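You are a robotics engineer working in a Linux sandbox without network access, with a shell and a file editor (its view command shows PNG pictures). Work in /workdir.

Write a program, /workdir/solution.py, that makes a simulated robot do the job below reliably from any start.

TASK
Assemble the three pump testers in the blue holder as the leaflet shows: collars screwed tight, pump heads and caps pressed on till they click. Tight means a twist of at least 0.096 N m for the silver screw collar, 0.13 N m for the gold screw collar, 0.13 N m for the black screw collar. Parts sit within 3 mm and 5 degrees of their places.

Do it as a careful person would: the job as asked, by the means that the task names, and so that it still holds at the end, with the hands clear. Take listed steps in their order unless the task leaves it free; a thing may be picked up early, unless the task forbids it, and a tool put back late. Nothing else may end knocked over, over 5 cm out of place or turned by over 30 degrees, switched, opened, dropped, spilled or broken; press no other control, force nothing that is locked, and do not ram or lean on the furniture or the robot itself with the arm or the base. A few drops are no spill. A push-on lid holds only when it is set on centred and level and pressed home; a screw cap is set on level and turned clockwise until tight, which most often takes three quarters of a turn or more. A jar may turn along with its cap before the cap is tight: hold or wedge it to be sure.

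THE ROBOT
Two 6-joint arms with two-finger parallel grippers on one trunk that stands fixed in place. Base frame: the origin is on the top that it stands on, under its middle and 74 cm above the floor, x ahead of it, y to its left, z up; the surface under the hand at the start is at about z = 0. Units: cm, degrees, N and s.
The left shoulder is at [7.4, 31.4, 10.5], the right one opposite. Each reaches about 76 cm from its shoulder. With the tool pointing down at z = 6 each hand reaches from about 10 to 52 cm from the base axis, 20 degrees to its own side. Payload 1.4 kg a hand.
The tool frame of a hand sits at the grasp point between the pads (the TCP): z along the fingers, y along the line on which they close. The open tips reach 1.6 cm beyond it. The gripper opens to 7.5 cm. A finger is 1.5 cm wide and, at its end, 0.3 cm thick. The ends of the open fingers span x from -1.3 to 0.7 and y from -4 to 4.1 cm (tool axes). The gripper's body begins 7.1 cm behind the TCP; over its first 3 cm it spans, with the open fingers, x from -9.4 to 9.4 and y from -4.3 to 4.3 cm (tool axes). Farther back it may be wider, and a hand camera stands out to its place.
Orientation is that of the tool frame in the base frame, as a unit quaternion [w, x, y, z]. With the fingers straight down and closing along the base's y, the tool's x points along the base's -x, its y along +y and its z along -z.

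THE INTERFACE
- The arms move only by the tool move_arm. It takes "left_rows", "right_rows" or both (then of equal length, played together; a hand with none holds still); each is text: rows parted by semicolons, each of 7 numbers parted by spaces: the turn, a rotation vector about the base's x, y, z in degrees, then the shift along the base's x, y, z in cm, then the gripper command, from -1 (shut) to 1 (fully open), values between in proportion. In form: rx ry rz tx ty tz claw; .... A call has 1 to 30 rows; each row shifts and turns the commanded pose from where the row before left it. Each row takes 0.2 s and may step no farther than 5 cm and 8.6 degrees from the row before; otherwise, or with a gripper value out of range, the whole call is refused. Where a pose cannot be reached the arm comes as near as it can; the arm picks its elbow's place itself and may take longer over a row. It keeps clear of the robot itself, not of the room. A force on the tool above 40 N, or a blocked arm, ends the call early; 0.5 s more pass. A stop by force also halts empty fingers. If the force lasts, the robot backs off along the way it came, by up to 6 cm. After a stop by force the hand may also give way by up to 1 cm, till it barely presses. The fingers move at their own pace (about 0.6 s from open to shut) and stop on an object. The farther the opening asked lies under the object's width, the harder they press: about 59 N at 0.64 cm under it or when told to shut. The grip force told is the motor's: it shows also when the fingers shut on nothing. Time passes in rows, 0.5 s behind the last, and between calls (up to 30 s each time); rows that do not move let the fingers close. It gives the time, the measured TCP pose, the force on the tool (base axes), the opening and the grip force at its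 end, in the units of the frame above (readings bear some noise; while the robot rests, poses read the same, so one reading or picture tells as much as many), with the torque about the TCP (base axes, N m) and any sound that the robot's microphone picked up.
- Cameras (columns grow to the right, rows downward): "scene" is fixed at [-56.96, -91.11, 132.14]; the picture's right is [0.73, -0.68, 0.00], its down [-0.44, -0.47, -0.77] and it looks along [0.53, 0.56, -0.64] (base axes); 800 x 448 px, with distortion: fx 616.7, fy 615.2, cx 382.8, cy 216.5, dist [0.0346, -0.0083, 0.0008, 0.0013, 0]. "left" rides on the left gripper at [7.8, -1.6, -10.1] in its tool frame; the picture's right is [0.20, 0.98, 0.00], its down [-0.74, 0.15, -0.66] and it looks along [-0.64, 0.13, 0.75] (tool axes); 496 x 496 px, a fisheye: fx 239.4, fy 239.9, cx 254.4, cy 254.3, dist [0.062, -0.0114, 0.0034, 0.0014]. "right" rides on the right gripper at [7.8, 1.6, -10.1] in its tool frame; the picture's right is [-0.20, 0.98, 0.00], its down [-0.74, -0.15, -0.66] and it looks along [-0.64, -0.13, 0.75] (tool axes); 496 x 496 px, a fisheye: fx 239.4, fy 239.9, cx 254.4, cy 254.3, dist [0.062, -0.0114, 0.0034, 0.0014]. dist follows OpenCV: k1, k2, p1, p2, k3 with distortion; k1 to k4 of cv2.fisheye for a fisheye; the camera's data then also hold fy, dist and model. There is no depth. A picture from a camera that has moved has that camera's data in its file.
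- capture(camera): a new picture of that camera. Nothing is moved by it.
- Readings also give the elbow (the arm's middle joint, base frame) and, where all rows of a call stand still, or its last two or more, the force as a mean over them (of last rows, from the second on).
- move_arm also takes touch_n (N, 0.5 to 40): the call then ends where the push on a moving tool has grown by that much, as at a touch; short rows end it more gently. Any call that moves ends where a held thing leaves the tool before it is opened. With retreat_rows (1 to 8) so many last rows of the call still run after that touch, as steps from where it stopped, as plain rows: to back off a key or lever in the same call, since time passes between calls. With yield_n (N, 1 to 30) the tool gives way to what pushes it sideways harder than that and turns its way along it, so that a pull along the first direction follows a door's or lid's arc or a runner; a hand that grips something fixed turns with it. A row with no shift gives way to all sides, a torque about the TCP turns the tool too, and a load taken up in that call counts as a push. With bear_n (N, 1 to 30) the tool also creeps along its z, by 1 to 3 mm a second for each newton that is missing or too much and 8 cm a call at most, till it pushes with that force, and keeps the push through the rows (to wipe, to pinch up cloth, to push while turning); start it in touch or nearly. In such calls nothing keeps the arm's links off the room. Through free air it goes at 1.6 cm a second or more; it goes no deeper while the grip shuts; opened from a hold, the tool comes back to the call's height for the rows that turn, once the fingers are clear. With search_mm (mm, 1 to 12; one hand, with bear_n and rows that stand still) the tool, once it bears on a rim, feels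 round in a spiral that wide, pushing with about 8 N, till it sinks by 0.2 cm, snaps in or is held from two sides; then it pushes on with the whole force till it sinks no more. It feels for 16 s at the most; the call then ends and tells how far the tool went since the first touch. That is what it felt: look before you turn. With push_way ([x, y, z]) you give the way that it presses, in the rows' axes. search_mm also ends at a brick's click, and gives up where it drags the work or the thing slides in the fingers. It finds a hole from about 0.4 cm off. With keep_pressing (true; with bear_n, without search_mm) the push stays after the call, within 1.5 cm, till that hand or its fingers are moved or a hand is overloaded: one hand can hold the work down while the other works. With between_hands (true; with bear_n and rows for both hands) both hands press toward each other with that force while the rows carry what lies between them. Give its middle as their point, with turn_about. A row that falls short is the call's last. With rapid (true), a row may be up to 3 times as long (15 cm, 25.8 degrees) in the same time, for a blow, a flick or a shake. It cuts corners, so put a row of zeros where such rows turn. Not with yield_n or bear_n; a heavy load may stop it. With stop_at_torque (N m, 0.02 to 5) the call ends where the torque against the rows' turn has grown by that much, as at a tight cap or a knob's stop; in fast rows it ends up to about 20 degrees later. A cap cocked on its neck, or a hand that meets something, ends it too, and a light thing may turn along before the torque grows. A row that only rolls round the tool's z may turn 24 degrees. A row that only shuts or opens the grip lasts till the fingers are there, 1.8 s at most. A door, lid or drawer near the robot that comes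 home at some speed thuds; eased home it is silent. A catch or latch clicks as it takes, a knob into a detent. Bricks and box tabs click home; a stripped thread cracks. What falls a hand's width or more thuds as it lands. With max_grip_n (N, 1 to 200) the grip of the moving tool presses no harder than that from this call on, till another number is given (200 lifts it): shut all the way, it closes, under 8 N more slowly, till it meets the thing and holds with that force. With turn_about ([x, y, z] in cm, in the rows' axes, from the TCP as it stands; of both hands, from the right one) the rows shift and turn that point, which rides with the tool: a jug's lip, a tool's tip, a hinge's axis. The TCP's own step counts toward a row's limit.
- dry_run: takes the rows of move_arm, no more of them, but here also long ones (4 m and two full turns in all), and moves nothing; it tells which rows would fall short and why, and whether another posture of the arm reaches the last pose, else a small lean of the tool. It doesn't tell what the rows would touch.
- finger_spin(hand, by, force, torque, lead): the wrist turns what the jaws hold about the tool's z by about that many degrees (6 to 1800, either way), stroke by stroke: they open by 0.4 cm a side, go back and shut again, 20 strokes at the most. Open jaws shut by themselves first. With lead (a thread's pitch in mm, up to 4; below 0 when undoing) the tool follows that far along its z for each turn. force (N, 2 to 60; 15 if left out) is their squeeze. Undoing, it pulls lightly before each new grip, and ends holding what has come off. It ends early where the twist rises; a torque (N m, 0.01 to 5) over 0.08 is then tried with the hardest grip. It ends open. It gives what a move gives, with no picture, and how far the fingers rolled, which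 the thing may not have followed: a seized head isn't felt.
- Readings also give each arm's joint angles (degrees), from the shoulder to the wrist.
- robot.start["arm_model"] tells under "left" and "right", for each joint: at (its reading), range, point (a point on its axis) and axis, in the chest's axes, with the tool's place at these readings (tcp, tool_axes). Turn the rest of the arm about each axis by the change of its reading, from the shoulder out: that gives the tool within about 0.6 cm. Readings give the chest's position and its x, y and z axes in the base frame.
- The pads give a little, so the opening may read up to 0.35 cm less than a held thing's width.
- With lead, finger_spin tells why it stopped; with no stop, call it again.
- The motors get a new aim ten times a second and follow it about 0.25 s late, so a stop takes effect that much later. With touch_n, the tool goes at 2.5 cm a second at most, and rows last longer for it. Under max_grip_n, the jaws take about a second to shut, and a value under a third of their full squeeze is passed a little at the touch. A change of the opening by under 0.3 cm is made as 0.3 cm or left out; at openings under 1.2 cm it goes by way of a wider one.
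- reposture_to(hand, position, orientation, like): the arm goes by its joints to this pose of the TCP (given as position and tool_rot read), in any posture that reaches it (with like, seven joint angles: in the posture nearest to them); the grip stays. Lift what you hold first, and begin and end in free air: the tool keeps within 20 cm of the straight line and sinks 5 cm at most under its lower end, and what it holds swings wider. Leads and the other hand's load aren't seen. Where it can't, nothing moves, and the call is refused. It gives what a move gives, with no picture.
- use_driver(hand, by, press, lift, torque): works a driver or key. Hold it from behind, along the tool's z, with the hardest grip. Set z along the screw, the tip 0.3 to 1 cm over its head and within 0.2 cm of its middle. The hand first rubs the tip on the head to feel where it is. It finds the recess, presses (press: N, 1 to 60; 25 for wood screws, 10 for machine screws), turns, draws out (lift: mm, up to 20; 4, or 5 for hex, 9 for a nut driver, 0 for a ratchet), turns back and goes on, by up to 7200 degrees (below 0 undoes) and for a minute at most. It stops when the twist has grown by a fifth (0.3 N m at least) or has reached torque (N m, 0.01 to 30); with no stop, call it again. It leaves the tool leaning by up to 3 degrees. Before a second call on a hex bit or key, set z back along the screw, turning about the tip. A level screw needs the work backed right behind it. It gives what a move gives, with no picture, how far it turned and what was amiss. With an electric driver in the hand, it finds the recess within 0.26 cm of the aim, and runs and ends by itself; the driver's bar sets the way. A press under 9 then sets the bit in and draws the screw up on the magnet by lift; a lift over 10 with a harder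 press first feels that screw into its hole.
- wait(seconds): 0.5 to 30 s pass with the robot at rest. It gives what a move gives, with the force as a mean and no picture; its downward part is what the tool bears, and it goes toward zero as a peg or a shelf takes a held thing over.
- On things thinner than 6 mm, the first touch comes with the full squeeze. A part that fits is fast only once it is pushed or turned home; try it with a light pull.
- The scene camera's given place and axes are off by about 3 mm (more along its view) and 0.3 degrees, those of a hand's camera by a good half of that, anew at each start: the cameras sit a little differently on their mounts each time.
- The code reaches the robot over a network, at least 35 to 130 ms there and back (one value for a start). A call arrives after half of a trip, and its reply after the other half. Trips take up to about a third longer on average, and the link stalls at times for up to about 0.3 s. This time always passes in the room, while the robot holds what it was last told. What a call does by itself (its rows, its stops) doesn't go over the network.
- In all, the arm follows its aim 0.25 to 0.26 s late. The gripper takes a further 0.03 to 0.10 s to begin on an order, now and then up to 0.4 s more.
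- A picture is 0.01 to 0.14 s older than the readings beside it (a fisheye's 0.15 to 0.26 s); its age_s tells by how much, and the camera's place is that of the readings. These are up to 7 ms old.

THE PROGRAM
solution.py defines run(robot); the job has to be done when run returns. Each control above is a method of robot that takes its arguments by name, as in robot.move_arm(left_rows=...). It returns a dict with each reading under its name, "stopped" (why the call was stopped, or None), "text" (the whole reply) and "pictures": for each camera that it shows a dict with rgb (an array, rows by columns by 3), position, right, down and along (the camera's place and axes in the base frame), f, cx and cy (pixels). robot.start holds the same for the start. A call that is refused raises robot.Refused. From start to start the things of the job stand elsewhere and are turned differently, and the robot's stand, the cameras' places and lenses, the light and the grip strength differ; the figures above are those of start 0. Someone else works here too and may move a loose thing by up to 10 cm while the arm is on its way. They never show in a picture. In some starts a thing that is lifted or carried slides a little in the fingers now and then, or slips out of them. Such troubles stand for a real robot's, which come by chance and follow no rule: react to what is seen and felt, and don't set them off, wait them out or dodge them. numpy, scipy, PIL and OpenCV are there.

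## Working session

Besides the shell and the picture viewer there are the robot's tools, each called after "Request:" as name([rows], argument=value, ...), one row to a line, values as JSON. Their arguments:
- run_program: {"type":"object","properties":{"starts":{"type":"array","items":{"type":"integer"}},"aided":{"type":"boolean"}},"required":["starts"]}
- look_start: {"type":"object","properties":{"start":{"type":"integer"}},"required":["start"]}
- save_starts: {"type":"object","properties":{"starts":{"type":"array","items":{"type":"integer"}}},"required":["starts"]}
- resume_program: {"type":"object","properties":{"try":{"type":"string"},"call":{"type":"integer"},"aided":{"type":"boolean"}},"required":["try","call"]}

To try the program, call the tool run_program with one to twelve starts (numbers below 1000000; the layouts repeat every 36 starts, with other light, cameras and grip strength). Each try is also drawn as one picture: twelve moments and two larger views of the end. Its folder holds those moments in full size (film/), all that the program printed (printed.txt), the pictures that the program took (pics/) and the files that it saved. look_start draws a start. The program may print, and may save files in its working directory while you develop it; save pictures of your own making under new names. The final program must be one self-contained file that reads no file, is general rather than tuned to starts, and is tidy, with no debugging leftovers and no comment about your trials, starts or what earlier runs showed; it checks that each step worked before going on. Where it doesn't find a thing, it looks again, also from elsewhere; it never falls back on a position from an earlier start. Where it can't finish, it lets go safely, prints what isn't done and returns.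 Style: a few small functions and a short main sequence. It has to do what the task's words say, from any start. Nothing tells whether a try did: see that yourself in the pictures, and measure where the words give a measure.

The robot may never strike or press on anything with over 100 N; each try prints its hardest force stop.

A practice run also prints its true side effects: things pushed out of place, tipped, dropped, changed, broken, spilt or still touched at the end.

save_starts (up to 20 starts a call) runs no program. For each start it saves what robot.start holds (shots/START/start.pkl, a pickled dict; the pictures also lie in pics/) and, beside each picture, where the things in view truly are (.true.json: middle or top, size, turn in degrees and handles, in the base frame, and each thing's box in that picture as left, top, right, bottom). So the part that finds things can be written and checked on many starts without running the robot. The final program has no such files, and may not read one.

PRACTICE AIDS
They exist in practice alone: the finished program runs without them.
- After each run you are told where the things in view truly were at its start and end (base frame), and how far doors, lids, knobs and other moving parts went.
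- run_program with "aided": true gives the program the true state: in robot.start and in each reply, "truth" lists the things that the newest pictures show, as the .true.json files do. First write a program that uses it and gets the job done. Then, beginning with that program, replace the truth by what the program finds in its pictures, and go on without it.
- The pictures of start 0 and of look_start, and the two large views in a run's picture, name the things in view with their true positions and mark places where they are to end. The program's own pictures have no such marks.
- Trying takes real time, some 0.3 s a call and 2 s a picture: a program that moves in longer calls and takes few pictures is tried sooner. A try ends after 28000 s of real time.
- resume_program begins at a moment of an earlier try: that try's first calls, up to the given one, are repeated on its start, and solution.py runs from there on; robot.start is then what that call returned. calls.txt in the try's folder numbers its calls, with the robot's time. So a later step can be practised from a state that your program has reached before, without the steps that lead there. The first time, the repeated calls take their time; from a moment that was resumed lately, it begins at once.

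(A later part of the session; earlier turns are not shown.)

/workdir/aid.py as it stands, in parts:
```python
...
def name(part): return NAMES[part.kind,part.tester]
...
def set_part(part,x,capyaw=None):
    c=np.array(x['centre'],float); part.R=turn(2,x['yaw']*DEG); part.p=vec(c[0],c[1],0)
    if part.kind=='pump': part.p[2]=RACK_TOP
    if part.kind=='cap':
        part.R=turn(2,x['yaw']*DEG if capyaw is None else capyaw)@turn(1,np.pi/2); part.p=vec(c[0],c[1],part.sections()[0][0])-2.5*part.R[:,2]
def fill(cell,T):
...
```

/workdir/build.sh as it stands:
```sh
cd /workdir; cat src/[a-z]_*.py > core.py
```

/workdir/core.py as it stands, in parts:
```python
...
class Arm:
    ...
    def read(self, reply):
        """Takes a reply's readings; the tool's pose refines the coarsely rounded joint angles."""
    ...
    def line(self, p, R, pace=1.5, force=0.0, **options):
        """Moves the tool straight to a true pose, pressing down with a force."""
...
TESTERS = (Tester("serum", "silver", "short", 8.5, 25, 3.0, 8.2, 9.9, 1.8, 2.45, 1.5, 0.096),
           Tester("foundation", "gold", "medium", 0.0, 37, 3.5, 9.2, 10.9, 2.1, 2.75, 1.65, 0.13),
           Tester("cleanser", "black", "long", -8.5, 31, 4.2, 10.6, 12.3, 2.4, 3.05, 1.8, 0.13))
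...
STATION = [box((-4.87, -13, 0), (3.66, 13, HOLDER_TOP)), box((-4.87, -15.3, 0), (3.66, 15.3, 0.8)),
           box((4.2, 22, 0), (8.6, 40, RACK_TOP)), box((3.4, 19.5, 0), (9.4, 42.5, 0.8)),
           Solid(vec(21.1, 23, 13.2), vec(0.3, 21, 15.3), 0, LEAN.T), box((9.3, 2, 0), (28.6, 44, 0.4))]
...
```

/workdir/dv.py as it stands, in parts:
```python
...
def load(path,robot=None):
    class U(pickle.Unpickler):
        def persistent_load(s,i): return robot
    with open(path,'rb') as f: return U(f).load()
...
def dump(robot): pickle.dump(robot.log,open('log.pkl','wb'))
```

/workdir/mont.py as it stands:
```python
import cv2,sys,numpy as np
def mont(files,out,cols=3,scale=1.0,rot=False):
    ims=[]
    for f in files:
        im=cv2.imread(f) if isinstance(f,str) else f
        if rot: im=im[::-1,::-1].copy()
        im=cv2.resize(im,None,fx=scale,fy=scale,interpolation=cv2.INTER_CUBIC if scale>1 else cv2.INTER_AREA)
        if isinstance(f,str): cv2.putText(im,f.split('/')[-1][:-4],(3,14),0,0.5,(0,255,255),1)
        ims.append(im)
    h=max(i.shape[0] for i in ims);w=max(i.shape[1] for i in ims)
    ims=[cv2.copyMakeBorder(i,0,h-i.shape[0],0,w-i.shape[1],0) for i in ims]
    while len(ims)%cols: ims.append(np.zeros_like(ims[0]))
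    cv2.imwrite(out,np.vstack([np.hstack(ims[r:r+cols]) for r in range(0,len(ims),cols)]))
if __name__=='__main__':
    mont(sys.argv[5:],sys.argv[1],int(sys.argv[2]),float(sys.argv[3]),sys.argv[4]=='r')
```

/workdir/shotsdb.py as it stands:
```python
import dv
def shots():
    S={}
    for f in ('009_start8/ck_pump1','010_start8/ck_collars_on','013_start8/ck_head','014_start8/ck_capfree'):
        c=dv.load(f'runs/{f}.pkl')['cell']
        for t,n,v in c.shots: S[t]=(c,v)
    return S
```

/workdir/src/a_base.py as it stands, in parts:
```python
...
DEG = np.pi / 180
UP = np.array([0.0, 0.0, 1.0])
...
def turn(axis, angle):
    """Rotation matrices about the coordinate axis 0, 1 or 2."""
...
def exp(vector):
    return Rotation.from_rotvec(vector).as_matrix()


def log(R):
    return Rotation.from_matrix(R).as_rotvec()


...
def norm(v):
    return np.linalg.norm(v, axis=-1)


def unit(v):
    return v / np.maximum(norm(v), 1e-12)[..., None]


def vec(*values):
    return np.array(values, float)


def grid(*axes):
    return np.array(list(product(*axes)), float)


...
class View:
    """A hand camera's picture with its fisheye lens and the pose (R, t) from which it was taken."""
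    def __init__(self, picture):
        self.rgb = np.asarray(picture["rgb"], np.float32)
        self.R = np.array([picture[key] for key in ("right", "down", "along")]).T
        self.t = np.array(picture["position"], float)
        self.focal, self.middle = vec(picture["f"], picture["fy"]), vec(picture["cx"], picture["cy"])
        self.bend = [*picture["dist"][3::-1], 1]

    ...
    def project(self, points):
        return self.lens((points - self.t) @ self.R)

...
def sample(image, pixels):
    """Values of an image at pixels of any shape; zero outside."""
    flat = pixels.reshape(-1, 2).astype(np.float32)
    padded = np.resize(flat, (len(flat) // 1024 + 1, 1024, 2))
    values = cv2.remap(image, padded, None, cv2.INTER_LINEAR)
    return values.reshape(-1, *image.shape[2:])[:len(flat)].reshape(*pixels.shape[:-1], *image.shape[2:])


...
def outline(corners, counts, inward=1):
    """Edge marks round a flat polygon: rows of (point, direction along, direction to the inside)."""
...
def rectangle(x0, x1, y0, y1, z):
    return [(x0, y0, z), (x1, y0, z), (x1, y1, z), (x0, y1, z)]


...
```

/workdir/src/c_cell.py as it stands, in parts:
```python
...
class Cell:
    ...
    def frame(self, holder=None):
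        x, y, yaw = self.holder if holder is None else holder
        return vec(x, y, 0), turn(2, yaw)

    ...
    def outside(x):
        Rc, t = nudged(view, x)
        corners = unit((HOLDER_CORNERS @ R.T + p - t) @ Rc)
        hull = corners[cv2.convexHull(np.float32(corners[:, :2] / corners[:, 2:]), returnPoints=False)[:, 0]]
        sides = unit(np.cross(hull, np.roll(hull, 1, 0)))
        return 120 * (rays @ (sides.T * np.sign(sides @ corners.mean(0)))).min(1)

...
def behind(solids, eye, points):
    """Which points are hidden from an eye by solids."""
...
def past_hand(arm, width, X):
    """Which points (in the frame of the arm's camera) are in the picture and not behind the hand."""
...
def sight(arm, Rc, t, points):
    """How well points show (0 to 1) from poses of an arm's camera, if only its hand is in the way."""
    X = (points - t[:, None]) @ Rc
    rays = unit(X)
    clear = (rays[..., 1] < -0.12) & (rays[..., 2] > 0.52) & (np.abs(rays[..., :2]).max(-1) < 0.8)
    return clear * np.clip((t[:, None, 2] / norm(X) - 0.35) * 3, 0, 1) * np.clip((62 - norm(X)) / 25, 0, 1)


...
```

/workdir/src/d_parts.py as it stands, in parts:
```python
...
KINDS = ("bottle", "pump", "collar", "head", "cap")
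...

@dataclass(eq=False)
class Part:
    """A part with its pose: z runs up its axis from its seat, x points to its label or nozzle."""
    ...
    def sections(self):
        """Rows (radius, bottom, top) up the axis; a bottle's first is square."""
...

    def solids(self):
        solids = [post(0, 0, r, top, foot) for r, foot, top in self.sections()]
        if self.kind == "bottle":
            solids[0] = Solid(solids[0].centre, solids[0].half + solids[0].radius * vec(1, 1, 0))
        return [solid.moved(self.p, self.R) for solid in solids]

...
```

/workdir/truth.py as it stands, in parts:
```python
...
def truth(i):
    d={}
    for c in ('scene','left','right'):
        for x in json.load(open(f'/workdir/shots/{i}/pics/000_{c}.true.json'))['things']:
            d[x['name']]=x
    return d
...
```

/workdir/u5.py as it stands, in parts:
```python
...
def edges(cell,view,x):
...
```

View /workdir/v/m.png

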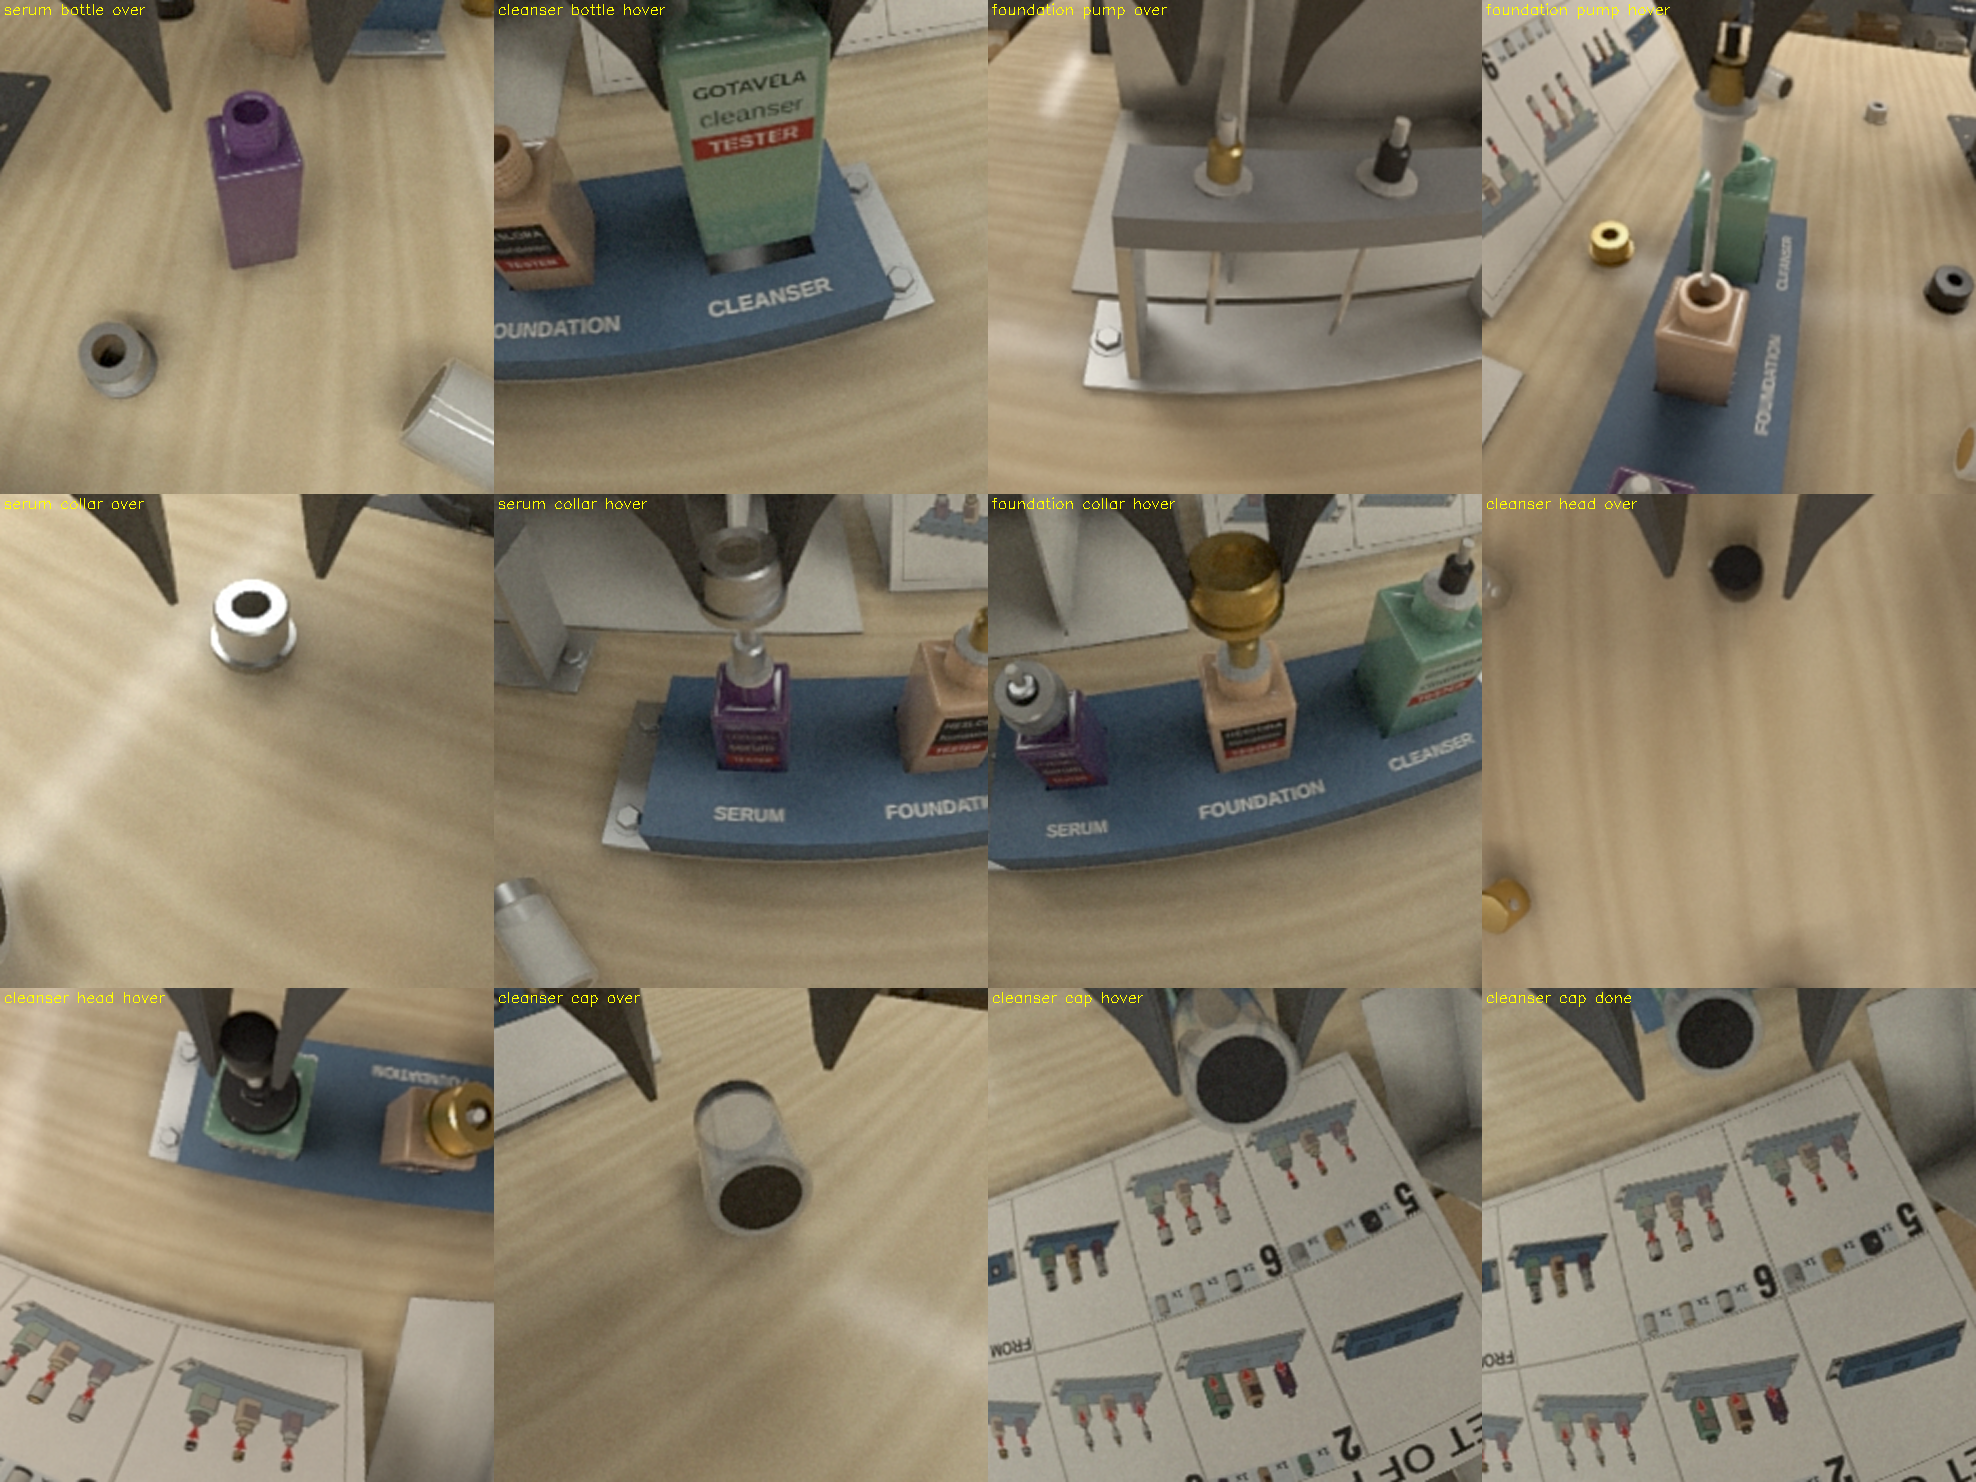

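```bash
cd /workdir; python - <<'E'
import re
s=open('src/d_parts.py').read()
s=s.replace('''    def solids(self):''','''    def rings(self):
        """Rows (radius, height) of the circles that show on it besides its sections' rims."""
        t, r = self.tester, self.sections()[0][0]
        return {"bottle": [(t.neck / 2 - 0.25, t.height)], "collar": [(0.62, 1.8)],
                "cap": [(r, 0.8), (r - 0.27, 5)]}.get(self.kind, [])

    @property
    def middle(self):
        return self.p + self.R[:, 2] * (self.sections()[0][1] + self.sections()[-1][2]) / 2

    def covers(self, points, margin):
        """Which points (in its own frame) lie within it, or less than a margin outside."""
        inside = np.zeros(points.shape[:-1], bool)
        for k, (r, foot, top) in enumerate(self.sections()):
            out = np.abs(points[..., :2]).max(-1) if (self.kind, k) == ("bottle", 0) else norm(points[..., :2])
            inside |= (out < r + margin) & (points[..., 2] > foot - margin) & (points[..., 2] < top + margin)
        return inside

    def marks(self, eye):
        """Points on the edges that it shows to an eye, and the directions of these edges."""
        eye = (eye - self.p) @ self.R
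        rows = [circle(r, z) for r, z in self.rings()]
        for k, (r, foot, top) in enumerate(self.sections()):
            heights = np.linspace(foot, top, int(2 * (top - foot)) + 3)[1:-1]
            if (self.kind, k) == ("bottle", 0):
                rows += [outline(rectangle(-r, r, -r, r, z), [6] * 4)[:, :2] for z in (foot, top)]
                sides = grid((0.05 - r, r - 0.05), (0.05 - r, r - 0.05))
            else:
                rows += [circle(r, foot), circle(r, top)]
                a = np.arctan2(eye[1], eye[0]) + vec(-1, 1) * np.arccos(min(r / norm(eye[:2]), 1))
                sides = r * np.c_[np.cos(a), np.sin(a)]
            rows.append([((*side, z), UP) for side in sides for z in heights])
        points, ways = np.vstack(rows).transpose(1, 0, 2)
        rays = points + np.geomspace(0.1, 9, 14)[:, None, None] * unit(eye - points)
        shown = ~self.covers(rays, -0.02).any(0)
        return points[shown] @ self.R.T + self.p, ways[shown] @ self.R.T

    def moved(self, motion):
        """A copy, shifted and turned about its middle."""
        R = exp(motion[3:])
        return Part(self.kind, self.tester, self.middle + motion[:3] + R @ (self.p - self.middle), R @ self.R)

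    def solids(self):''')
s=s.replace('''@dataclass(eq=False)''','''def circle(radius, z):
    """Points round a level circle, with its directions there."""
    R = turn(2, np.linspace(0, 2 * np.pi, int(8 * radius) + 8, endpoint=False))
    return np.stack([radius * R[..., 0] + z * UP, R[..., 1]], 1)


@dataclass(eq=False)''')
open('src/d_parts.py','w').write(s)
E
cat > src/e_sight.py <<'E'


# ---------------------------------------------------------------- seeing the parts

def shades(rgb):
    """Brightness, redness over blueness, and greenness on a logarithmic scale."""
    return np.log(rgb + 8) @ np.float32([[1, 9, -7], [1, 0, 14], [1, -9, -7]]) / 3


def edge_field(view):
    """How sharply an edge stands out at each pixel, as a vector at twice the edge's angle."""
    if view.field is None:
        image = cv2.GaussianBlur(shades(view.rgb) * np.float32([1, 0.4, 0.3]), (0, 0), 0.7)
        gx, gy = (cv2.Scharr(image, cv2.CV_32F, *order) / 32 for order in ((1, 0), (0, 1)))
        energy = cv2.GaussianBlur((gx * gx + gy * gy).sum(2), (0, 0), 2.5) + 0.025 ** 2
        view.field = np.dstack([(gy * gy - gx * gx).sum(2), -2 * (gx * gy).sum(2)]) / energy[..., None]
    return view.field


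def agreement(part, views, motions, hiding=()):
    """How well the part's edges, after each small motion (shift, turn), agree with the pictures."""
    total, weight = np.zeros(len(motions)), 1e-9
    for view in views:
        points, ways = part.marks(view.t)
        shown = past_hand(view.arm, view.width, (points - view.t) @ view.R) & ~behind(hiding, view.t, points)
        if shown.sum() < 8:
            continue
        points, ways = points[shown], ways[shown]
        way = unit(view.project(points + 0.01 * ways) - view.project(points))
        doubled = np.c_[way[:, 0] ** 2 - way[:, 1] ** 2, 2 * way[:, 0] * way[:, 1]]
        moved = (points - part.middle) @ exp(motions[:, 3:]).transpose(0, 2, 1) + part.middle + motions[:, None, :3]
        fit = np.tanh(0.6 * (sample(edge_field(view), view.project(moved)) * doubled).sum(-1))
        share = norm(view.t - part.middle) ** -2
        total, weight = total + share * fit.sum(1), weight + share * len(points)
    return total / weight


def fit(part, views, ranges, steps, hiding=()):
    """The part moved, by up to the given motions either way, to where it fits best; and how well."""
    ranges = np.array(ranges)
    for _ in range(3):
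        motions = grid(*[np.linspace(-1, 1, n) for n in steps]) @ ranges
        scores = agreement(part, views, motions, hiding)
        part = part.moved(motions[scores.argmax()])
        ranges, steps = ranges * 1.5 / (np.array(steps)[:, None] - 1), [5] * len(steps)
    return part, scores.max()
E
sed -i 's/        self.bend = \[\*picture\["dist"\]\[3::-1\], 1\]/        self.bend, self.field = [*picture["dist"][3::-1], 1], None/' src/a_base.py
sh build.sh
cat > ov.py <<'E'
from xp import *
from mont import mont
View.field=None
def overlay(v,parts,half=45,sc=4,label='',colours=((0,255,0),(0,0,255),(255,255,0))):
    c=v.project(parts[0].middle); x0,y0=(np.clip(c,half,495-half)-half).astype(int)
    im=v.rgb[y0:y0+2*half,x0:x0+2*half,::-1]; im=cv2.resize(np.uint8(255*(im/255)**0.7),None,fx=sc,fy=sc,interpolation=cv2.INTER_CUBIC)
    for part,col in zip(parts,colours):
        for u in v.project(part.marks(v.t)[0]): cv2.circle(im,tuple(np.round(((u-(x0,y0)+0.5)*sc-0.5)*4).astype(int)),5,col,-1,cv2.LINE_AA,2)
    im=im[::-1,::-1].copy(); cv2.putText(im,label,(3,14),0,0.5,(0,255,255),1); return im
E
cat > w9.py <<'E'
from ov import *
from shotsdb import shots
S=shots(); ims=[]; T=truth(8); _,T=dv.load('cells/8.pkl')
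E6=np.eye(6)
for t in [k for k in S if k.endswith(' over')]:
    c,v=S[t]; v.arm.load=np.zeros((0,4)); b,k=t.split()[:2]; part=Part(k,[x for x in TESTERS if x.bottle==b][0]); aid.set_part(part,T[aid.name(part)])
    if k=='cap': part=max([part,part.moved(vec(0,0,0,0,0,np.pi))],key=lambda q:fit(q,[v],E6[:2]*0.8,(17,17))[1])
    f,s=fit(part,[v],E6[:2]*0.8,(17,17)) if k not in('bottle','cap') else fit(part,[v],[E6[0]*.8,E6[1]*.8,E6[5]*0.15],(17,17,7))
    print(t,f.p-part.p,log(f.R@part.R.T)/DEG,round(s,2))
    h=70 if k in('bottle',) else 50 if k in('cap','pump') else 35
    ims.append(overlay(v,[f],h,420//(2*h),t))
mont(ims,'v/m.png',4)
E
python w9.py
```

```text
serum bottle over [-0.01  0.38 -0.  ] [ 0.    0.   -3.54] 0.59
foundation bottle over [ 0.22  0.12 -0.  ] [ 0.    0.   -3.54] 0.52
cleanser bottle over [ 0.6   0.14 -0.  ] [ 0.    0.   -1.39] 0.5
serum pump over [0.09 0.21 0.  ] [0. 0. 0.] 0.25
foundation pump over [0.25 0.14 0.  ] [0. 0. 0.] 0.28
cleanser pump over [ 0.35 -0.15  0.  ] [0. 0. 0.] 0.31
serum collar over [-0.35 -0.14  0.  ] [0. 0. 0.] 0.57
foundation collar over [-0.09  0.16  0.  ] [0. 0. 0.] 0.56
cleanser collar over [ 0.42 -0.04  0.  ] [0. 0. 0.] 0.59
cleanser head over [0.22 0.36 0.  ] [0. 0. 0.] 0.67
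cleanser cap over [ 0.17 -0.2   0.  ] [ 0.   -0.   -1.07] 0.44
```

View /workdir/v/m.png

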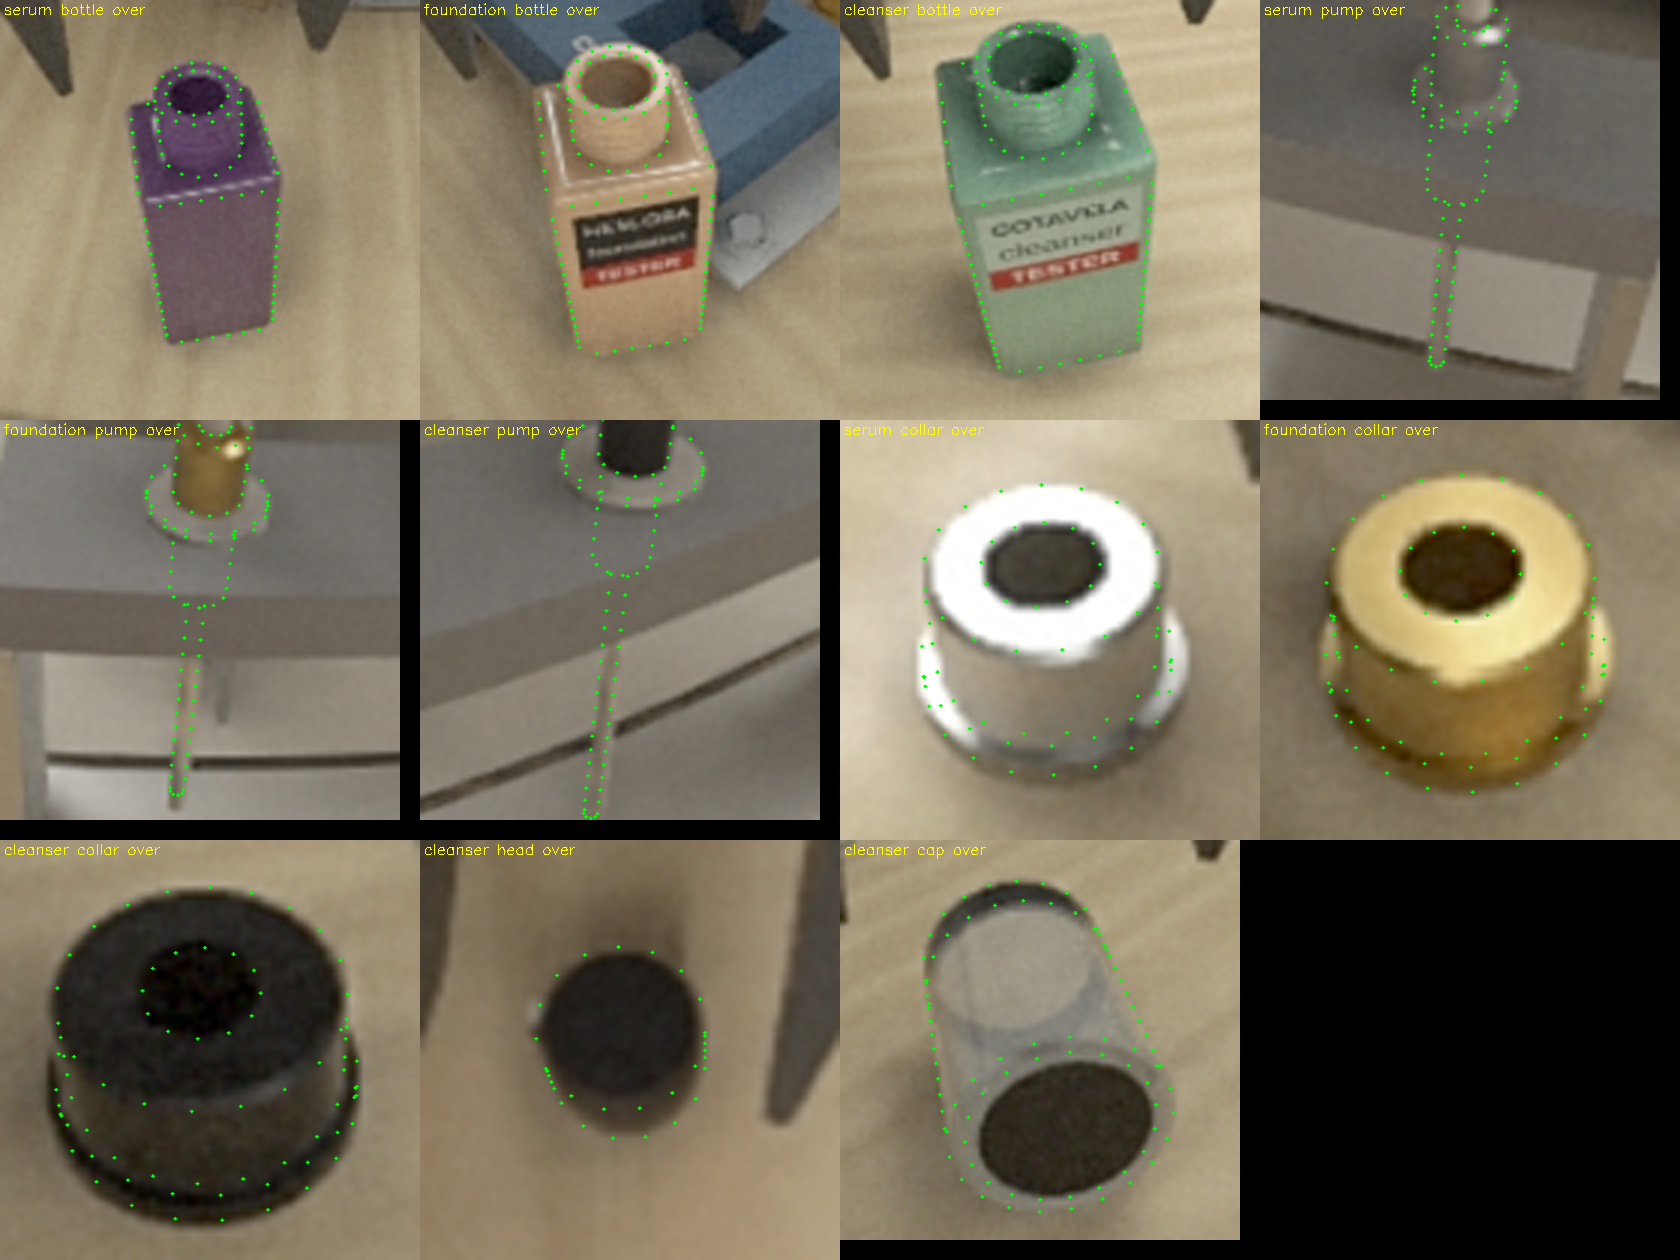

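```bash
cd /workdir; python - <<'E'
s=open('src/d_parts.py').read()
s=s.replace('''[(t.neck / 2 - 0.25, t.height)], "collar": [(0.62, 1.8)],
                "cap": [(r, 0.8), (r - 0.27, 5)]}''','''[(t.neck / 2 - 0.33, t.height)], "collar": [(0.66, 1.8)],
                "cap": [(r, 0.95), (r - 0.27, 5)]}''')
open('src/d_parts.py','w').write(s)
E
sh build.sh
cat > w10.py <<'E'
from ov import *
import time,pickle,glob
E6=np.eye(6)
def wood(view):
    s=shades(view.rgb[20:200:4,60:440:4]).reshape(-1,3)
    s=s[(s[:,1]>0.9)&(s[:,0]>3.8)]
    return np.median(s,0) if len(s)>50 else None
def paint(part):
    t=part.tester; r=part.sections()[0][0]
    return {'bottle':np.vstack([circle(0.5*r,z)[:,0] for z in (1,t.height-2.2,t.height-1.2)]),'collar':np.vstack([circle(0.7*r,z)[:,0] for z in (0.6,1.4)]),'head':circle(0.45*r,0.9)[:,0],'cap':circle(r-0.05,0.5)[:,0]}[part.kind]
def best_views(cell,views,point,n=6):
    fixed=[s.moved(*cell.frame()) for s in STATION]
    q=[(sight(v.arm,v.R[None],v.t[None],point[None])[0,0]*(not behind(fixed,v.t,point[None])[0]))/norm(v.t-point) for v in views]
    return [views[i] for i in np.argsort(q)[::-1][:n] if q[i]>0]
rows=[]
for f in sorted(glob.glob('cells/*.pkl')):
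    cell,T=dv.load(f); aid.fill(cell,T)
    for part in cell.parts:
        if part.kind=='pump' or part.p is None: continue
        views=best_views(cell,cell.views,part.middle); t0=time.time()
        opts=[part]+([part.moved(vec(0,0,0,0,0,np.pi))] if part.kind=='cap' else [])
        res=[fit(q,views,E6[:2]*0.6,(7,7)) if part.kind not in('bottle','cap') else fit(q,views,[E6[0]*.6,E6[1]*.6,E6[5]*0.15],(7,7,3)) for q in opts]
        g,s=max(res,key=lambda r:r[1]); cols=[]
        for v in views:
            P=paint(g)@g.R.T+g.p
            if part.kind=='cap': P=P[((P-g.middle)*(v.t-P)).sum(1)-((P-g.middle)@g.R[:,2])*((v.t-P)@g.R[:,2])>0]
            w=wood(v)
            if w is not None and len(P): cols.append(np.median(shades(sample(v.rgb,v.project(P))),0)-w)
        rows.append(dict(f=f,kind=part.kind,t=TESTERS.index(part.tester),n=len(views),s=s,ss=[r[1] for r in res],err=g.middle-part.middle,cols=np.array(cols),dt=time.time()-t0,part=g))
pickle.dump(rows,open('w10.pkl','wb'))
for k in KINDS:
    for t in range(3):
        R=[r for r in rows if r['kind']==k and r['t']==t]
        if not R: continue
        C=np.array([np.median(r['cols'],0) for r in R if len(r['cols'])]); e=[norm(r['err']) for r in R]
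        print(k,t,'n',min(r['n'] for r in R),'score',np.percentile([r['s'] for r in R],(0,50,100)),'err',np.percentile(e,(50,90,100)),'col',C.min(0),np.median(C,0),C.max(0),'dt',round(np.mean([r['dt'] for r in R]),2))
        if k=='cap': print('   flip',np.array([r['ss'][0]-r['ss'][1] for r in R]))
E
python w10.py
```

```text
bottle 0 n 2 score [0.22 0.43 0.55] err [0.17 0.57 0.85] col [-1.21 -1.33 -1.99] [-0.8  -1.06 -1.59] [-0.5  -0.61 -1.22] dt 0.12
bottle 1 n 2 score [0.24 0.39 0.48] err [0.14 0.35 0.38] col [-0.49  0.39 -0.17] [-0.2   0.48 -0.14] [ 0.05  0.63 -0.1 ] dt 0.1
bottle 2 n 2 score [0.35 0.44 0.49] err [0.1  0.23 0.3 ] col [-0.63 -1.59  0.67] [-0.3  -1.38  0.79] [-0.16 -1.07  0.86] dt 0.11
collar 0 n 4 score [0.24 0.39 0.47] err [0.11 0.22 0.39] col [-0.38 -0.88 -0.22] [-0.16 -0.65 -0.17] [-0.05 -0.13 -0.04] dt 0.04
collar 1 n 1 score [0.38 0.49 0.55] err [0.14 0.28 0.37] col [-0.67  1.42  0.62] [-0.56  1.63  0.68] [-0.19  2.34  0.88] dt 0.05
collar 2 n 2 score [0.37 0.56 0.61] err [0.12 0.22 0.41] col [-1.6  -1.02 -0.27] [-1.17 -0.8  -0.23] [-0.76 -0.15 -0.1 ] dt 0.03
head 0 n 2 score [0.22 0.32 0.45] err [0.13 0.24 0.3 ] col [-0.3  -0.9  -0.25] [-0.21 -0.59 -0.15] [ 0.08 -0.26 -0.07] dt 0.04
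head 1 n 3 score [0.37 0.52 0.59] err [0.13 0.27 0.35] col [-0.84  1.2   0.54] [-0.36  1.48  0.63] [-0.14  1.83  0.79] dt 0.04
head 2 n 3 score [0.35 0.5  0.6 ] err [0.17 0.25 0.31] col [-1.54 -0.91 -0.28] [-1.21 -0.72 -0.22] [-0.76 -0.18 -0.15] dt 0.02
cap 0 n 2 score [0.31 0.39 0.5 ] err [0.12 0.47 0.52] col [-1.44 -1.23 -0.28] [-0.06 -0.71 -0.17] [ 0.1  -0.56 -0.13] dt 0.05
   flip [0.02 0.06 0.05 0.05 0.05 0.03 0.11 0.03 0.07 0.06 0.05 0.02 0.07 0.11 0.08 0.05]
cap 1 n 3 score [0.31 0.41 0.53] err [0.15 0.35 0.4 ] col [-0.61 -0.71 -0.14] [-0.32  1.12  0.47] [-0.08  1.39  0.67] dt 0.05
   flip [ 0.05  0.05  0.07  0.08  0.05  0.07  0.04 -0.    0.13  0.07  0.07  0.08  0.12  0.1   0.09  0.08]
cap 2 n 4 score [0.12 0.42 0.61] err [0.19 0.58 0.95] col [-1.13 -1.01 -0.23] [-0.83 -0.7  -0.17] [ 0.06 -0.16 -0.05] dt 0.05
   flip [-0.04  0.1   0.07  0.06  0.11  0.09  0.04  0.02 -0.    0.13  0.07  0.09  0.07  0.03  0.06  0.11]
```

```bash
cd /workdir; cat > w11.py <<'E'
from ov import *
import pickle
exec(open('w10.py').read().split('rows=[]')[0])
rows=pickle.load(open('w10.pkl','rb')); ims=[]
for r in rows:
    c=np.median(r['cols'],0) if len(r['cols']) else np.zeros(3)
    if norm(r['err'])>0.5 or r['s']<0.24 or (r['kind']=='cap' and ((r['t']==0 and c[0]<-0.6) or (r['t']==1 and c[1]<0.5) or (r['t']==2 and c[0]>-0.5))):
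        print(r['f'],r['part'],r['s'],r['err'],c,r['n'])
        cell,T=dv.load(r['f']); aid.fill(cell,T); views=best_views(cell,cell.views,r['part'].middle,6)
        row=[overlay(v,[r['part']],40,3,f"{r['f'][6:-4]} {r['part']}") for v in views]; ims+=row+[np.zeros_like(row[0])]*(6-len(row))
mont(ims[:48],'v/m.png',6)
E
python w11.py
```

```text
cells/0.pkl cleanser cap 0.12221634175423637 [-0.5  -0.81  0.  ] [ 0.06 -0.16 -0.05] 6
cells/13.pkl foundation cap 0.3426001711207539 [0.   0.13 0.  ] [-0.22 -0.32 -0.08] 5
cells/19.pkl foundation cap 0.38566284167961606 [-0.18  0.    0.  ] [-0.26  0.4   0.15] 5
cells/20.pkl serum head 0.21587168209171456 [ 0.07 -0.1   0.  ] [-0.23 -0.26 -0.07] 4
cells/20.pkl serum cap 0.442664934863778 [-0.47  0.1   0.  ] [-1.44 -1.23 -0.28] 2
cells/20.pkl cleanser cap 0.43761035399043535 [-0.05  0.18  0.  ] [-0.19 -0.75 -0.21] 6
cells/25.pkl serum bottle 0.3477279478329138 [0.2  0.67 0.  ] [-1.21 -0.72 -1.29] 3
cells/25.pkl foundation cap 0.32978631243451306 [-0.37 -0.15  0.  ] [-0.08 -0.71 -0.14] 3
cells/3.pkl serum bottle 0.22816696893750826 [-0.12  0.1   0.  ] [-0.87 -0.93 -1.48] 5
cells/3.pkl cleanser cap 0.3017915351676513 [ 0.4  -0.63  0.  ] [-0.35 -0.41 -0.09] 5
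cells/31.pkl foundation cap 0.4306869498499383 [ 0.03 -0.08  0.  ] [-0.1   0.24  0.02] 6
cells/33.pkl serum bottle 0.2955227709752742 [ 0.27 -0.81  0.  ] [-0.85 -0.99 -1.44] 6
cells/33.pkl serum head 0.23876100598852742 [ 0.03 -0.03  0.  ] [ 0.08 -0.89 -0.21] 6
cells/4.pkl serum bottle 0.22017446779856323 [-0.23  0.38  0.  ] [-0.91 -1.03 -1.43] 5
cells/4.pkl foundation bottle 0.23829791745803908 [ 0.12 -0.05  0.  ] [-0.25  0.39 -0.14] 6
cells/4.pkl serum cap 0.348472316428942 [-0.47 -0.2   0.  ] [ 0.01 -0.94 -0.2 ] 4
cells/4.pkl cleanser cap 0.3292243653993671 [0.3 0.3 0. ] [-0.22 -0.69 -0.17] 5
cells/7.pkl cleanser cap 0.39866668168484276 [0.03 0.2  0.  ] [-0.18 -0.82 -0.19] 6
```

View /workdir/v/m.png

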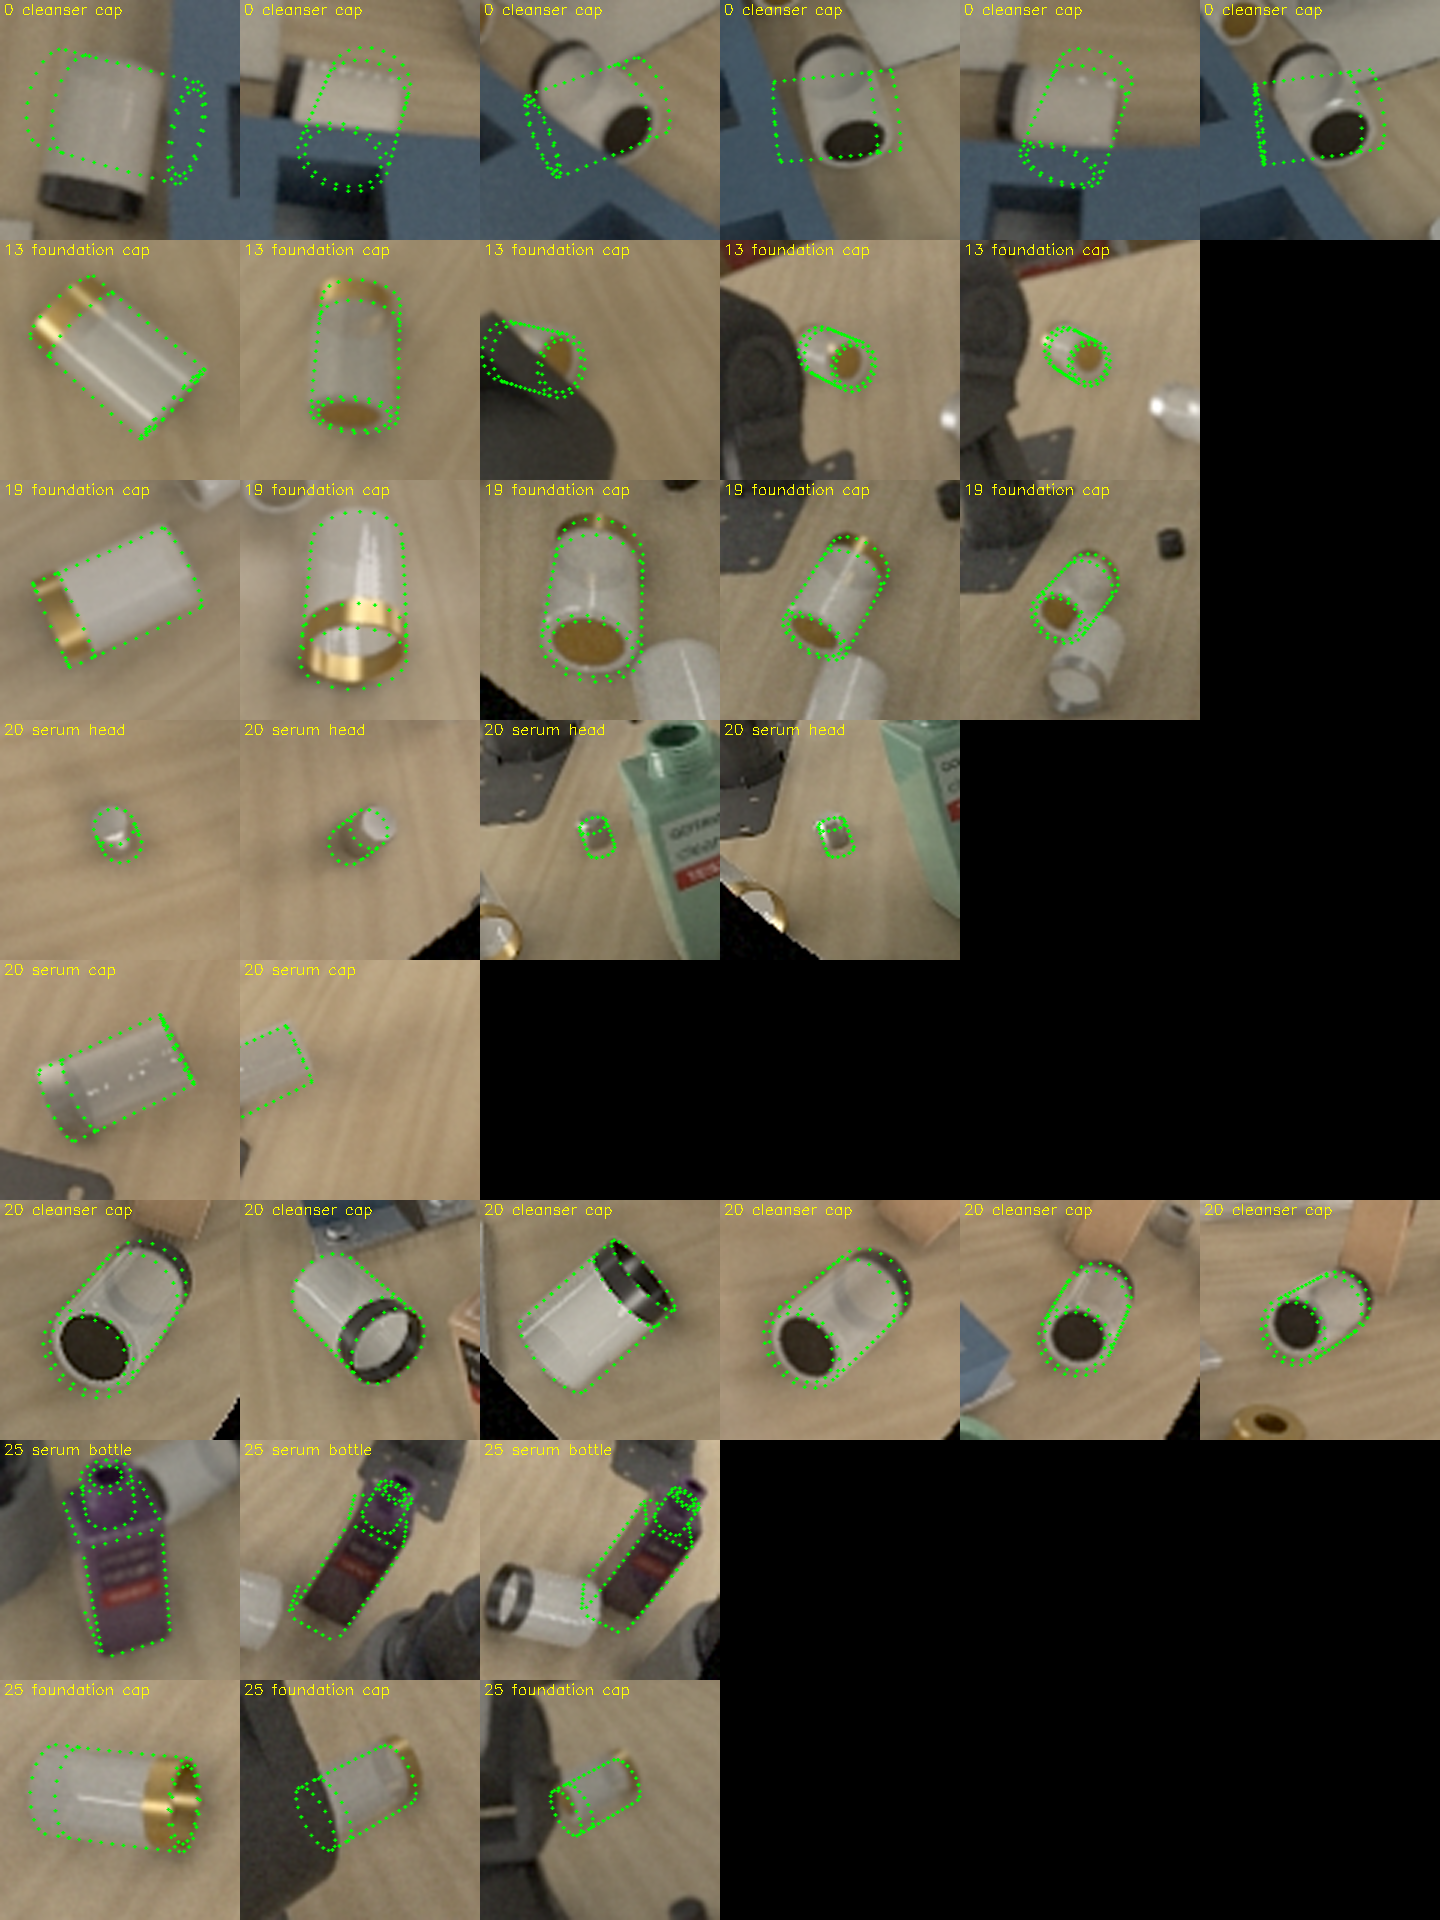

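```bash
cd /workdir; cat > w12.py <<'E'
from ov import *
import pickle
exec(open('w10.py').read().split('rows=[]')[0])
rows=pickle.load(open('w10.pkl','rb')); out=[]
for t in range(3):
  ims=[]
  for r in rows:
    if r['kind']!='bottle' or r['t']!=t: continue
    cell,T=dv.load(r['f']); aid.fill(cell,T); part=r['part']; part=Part('bottle',TESTERS[t],part.p,part.R@turn(2,np.pi/2)); w=part.tester.width/2
    views=best_views(cell,cell.views,part.middle,10); v=max(views,key=lambda v:unit(v.t-part.middle)@part.R[:,0]/norm(v.t-part.middle))
    if unit(v.t-part.middle)@part.R[:,0]<0.4: continue
    g,s=fit(part,[v],[E6[0]*.6,E6[1]*.6,E6[5]*0.1],(9,9,3))
    P=grid([w],np.arange(-2.3,2.3,1/30),np.arange(9.5,0,-1/30))@g.R.T+g.p
    im=np.uint8(sample(v.rgb,v.project(P)).reshape(138,-1,3).transpose(1,0,2)[...,::-1]).copy()
    for z in range(10): cv2.line(im,(0,int((9.5-z)*30)),(12,int((9.5-z)*30)),(0,255,255),1)
    ims.append(im)
  out+=(ims+[ims[0]*0]*12)[:12]
mont(out,'v/m.png',12)
E
python w12.py
```

```text
(no output)
```

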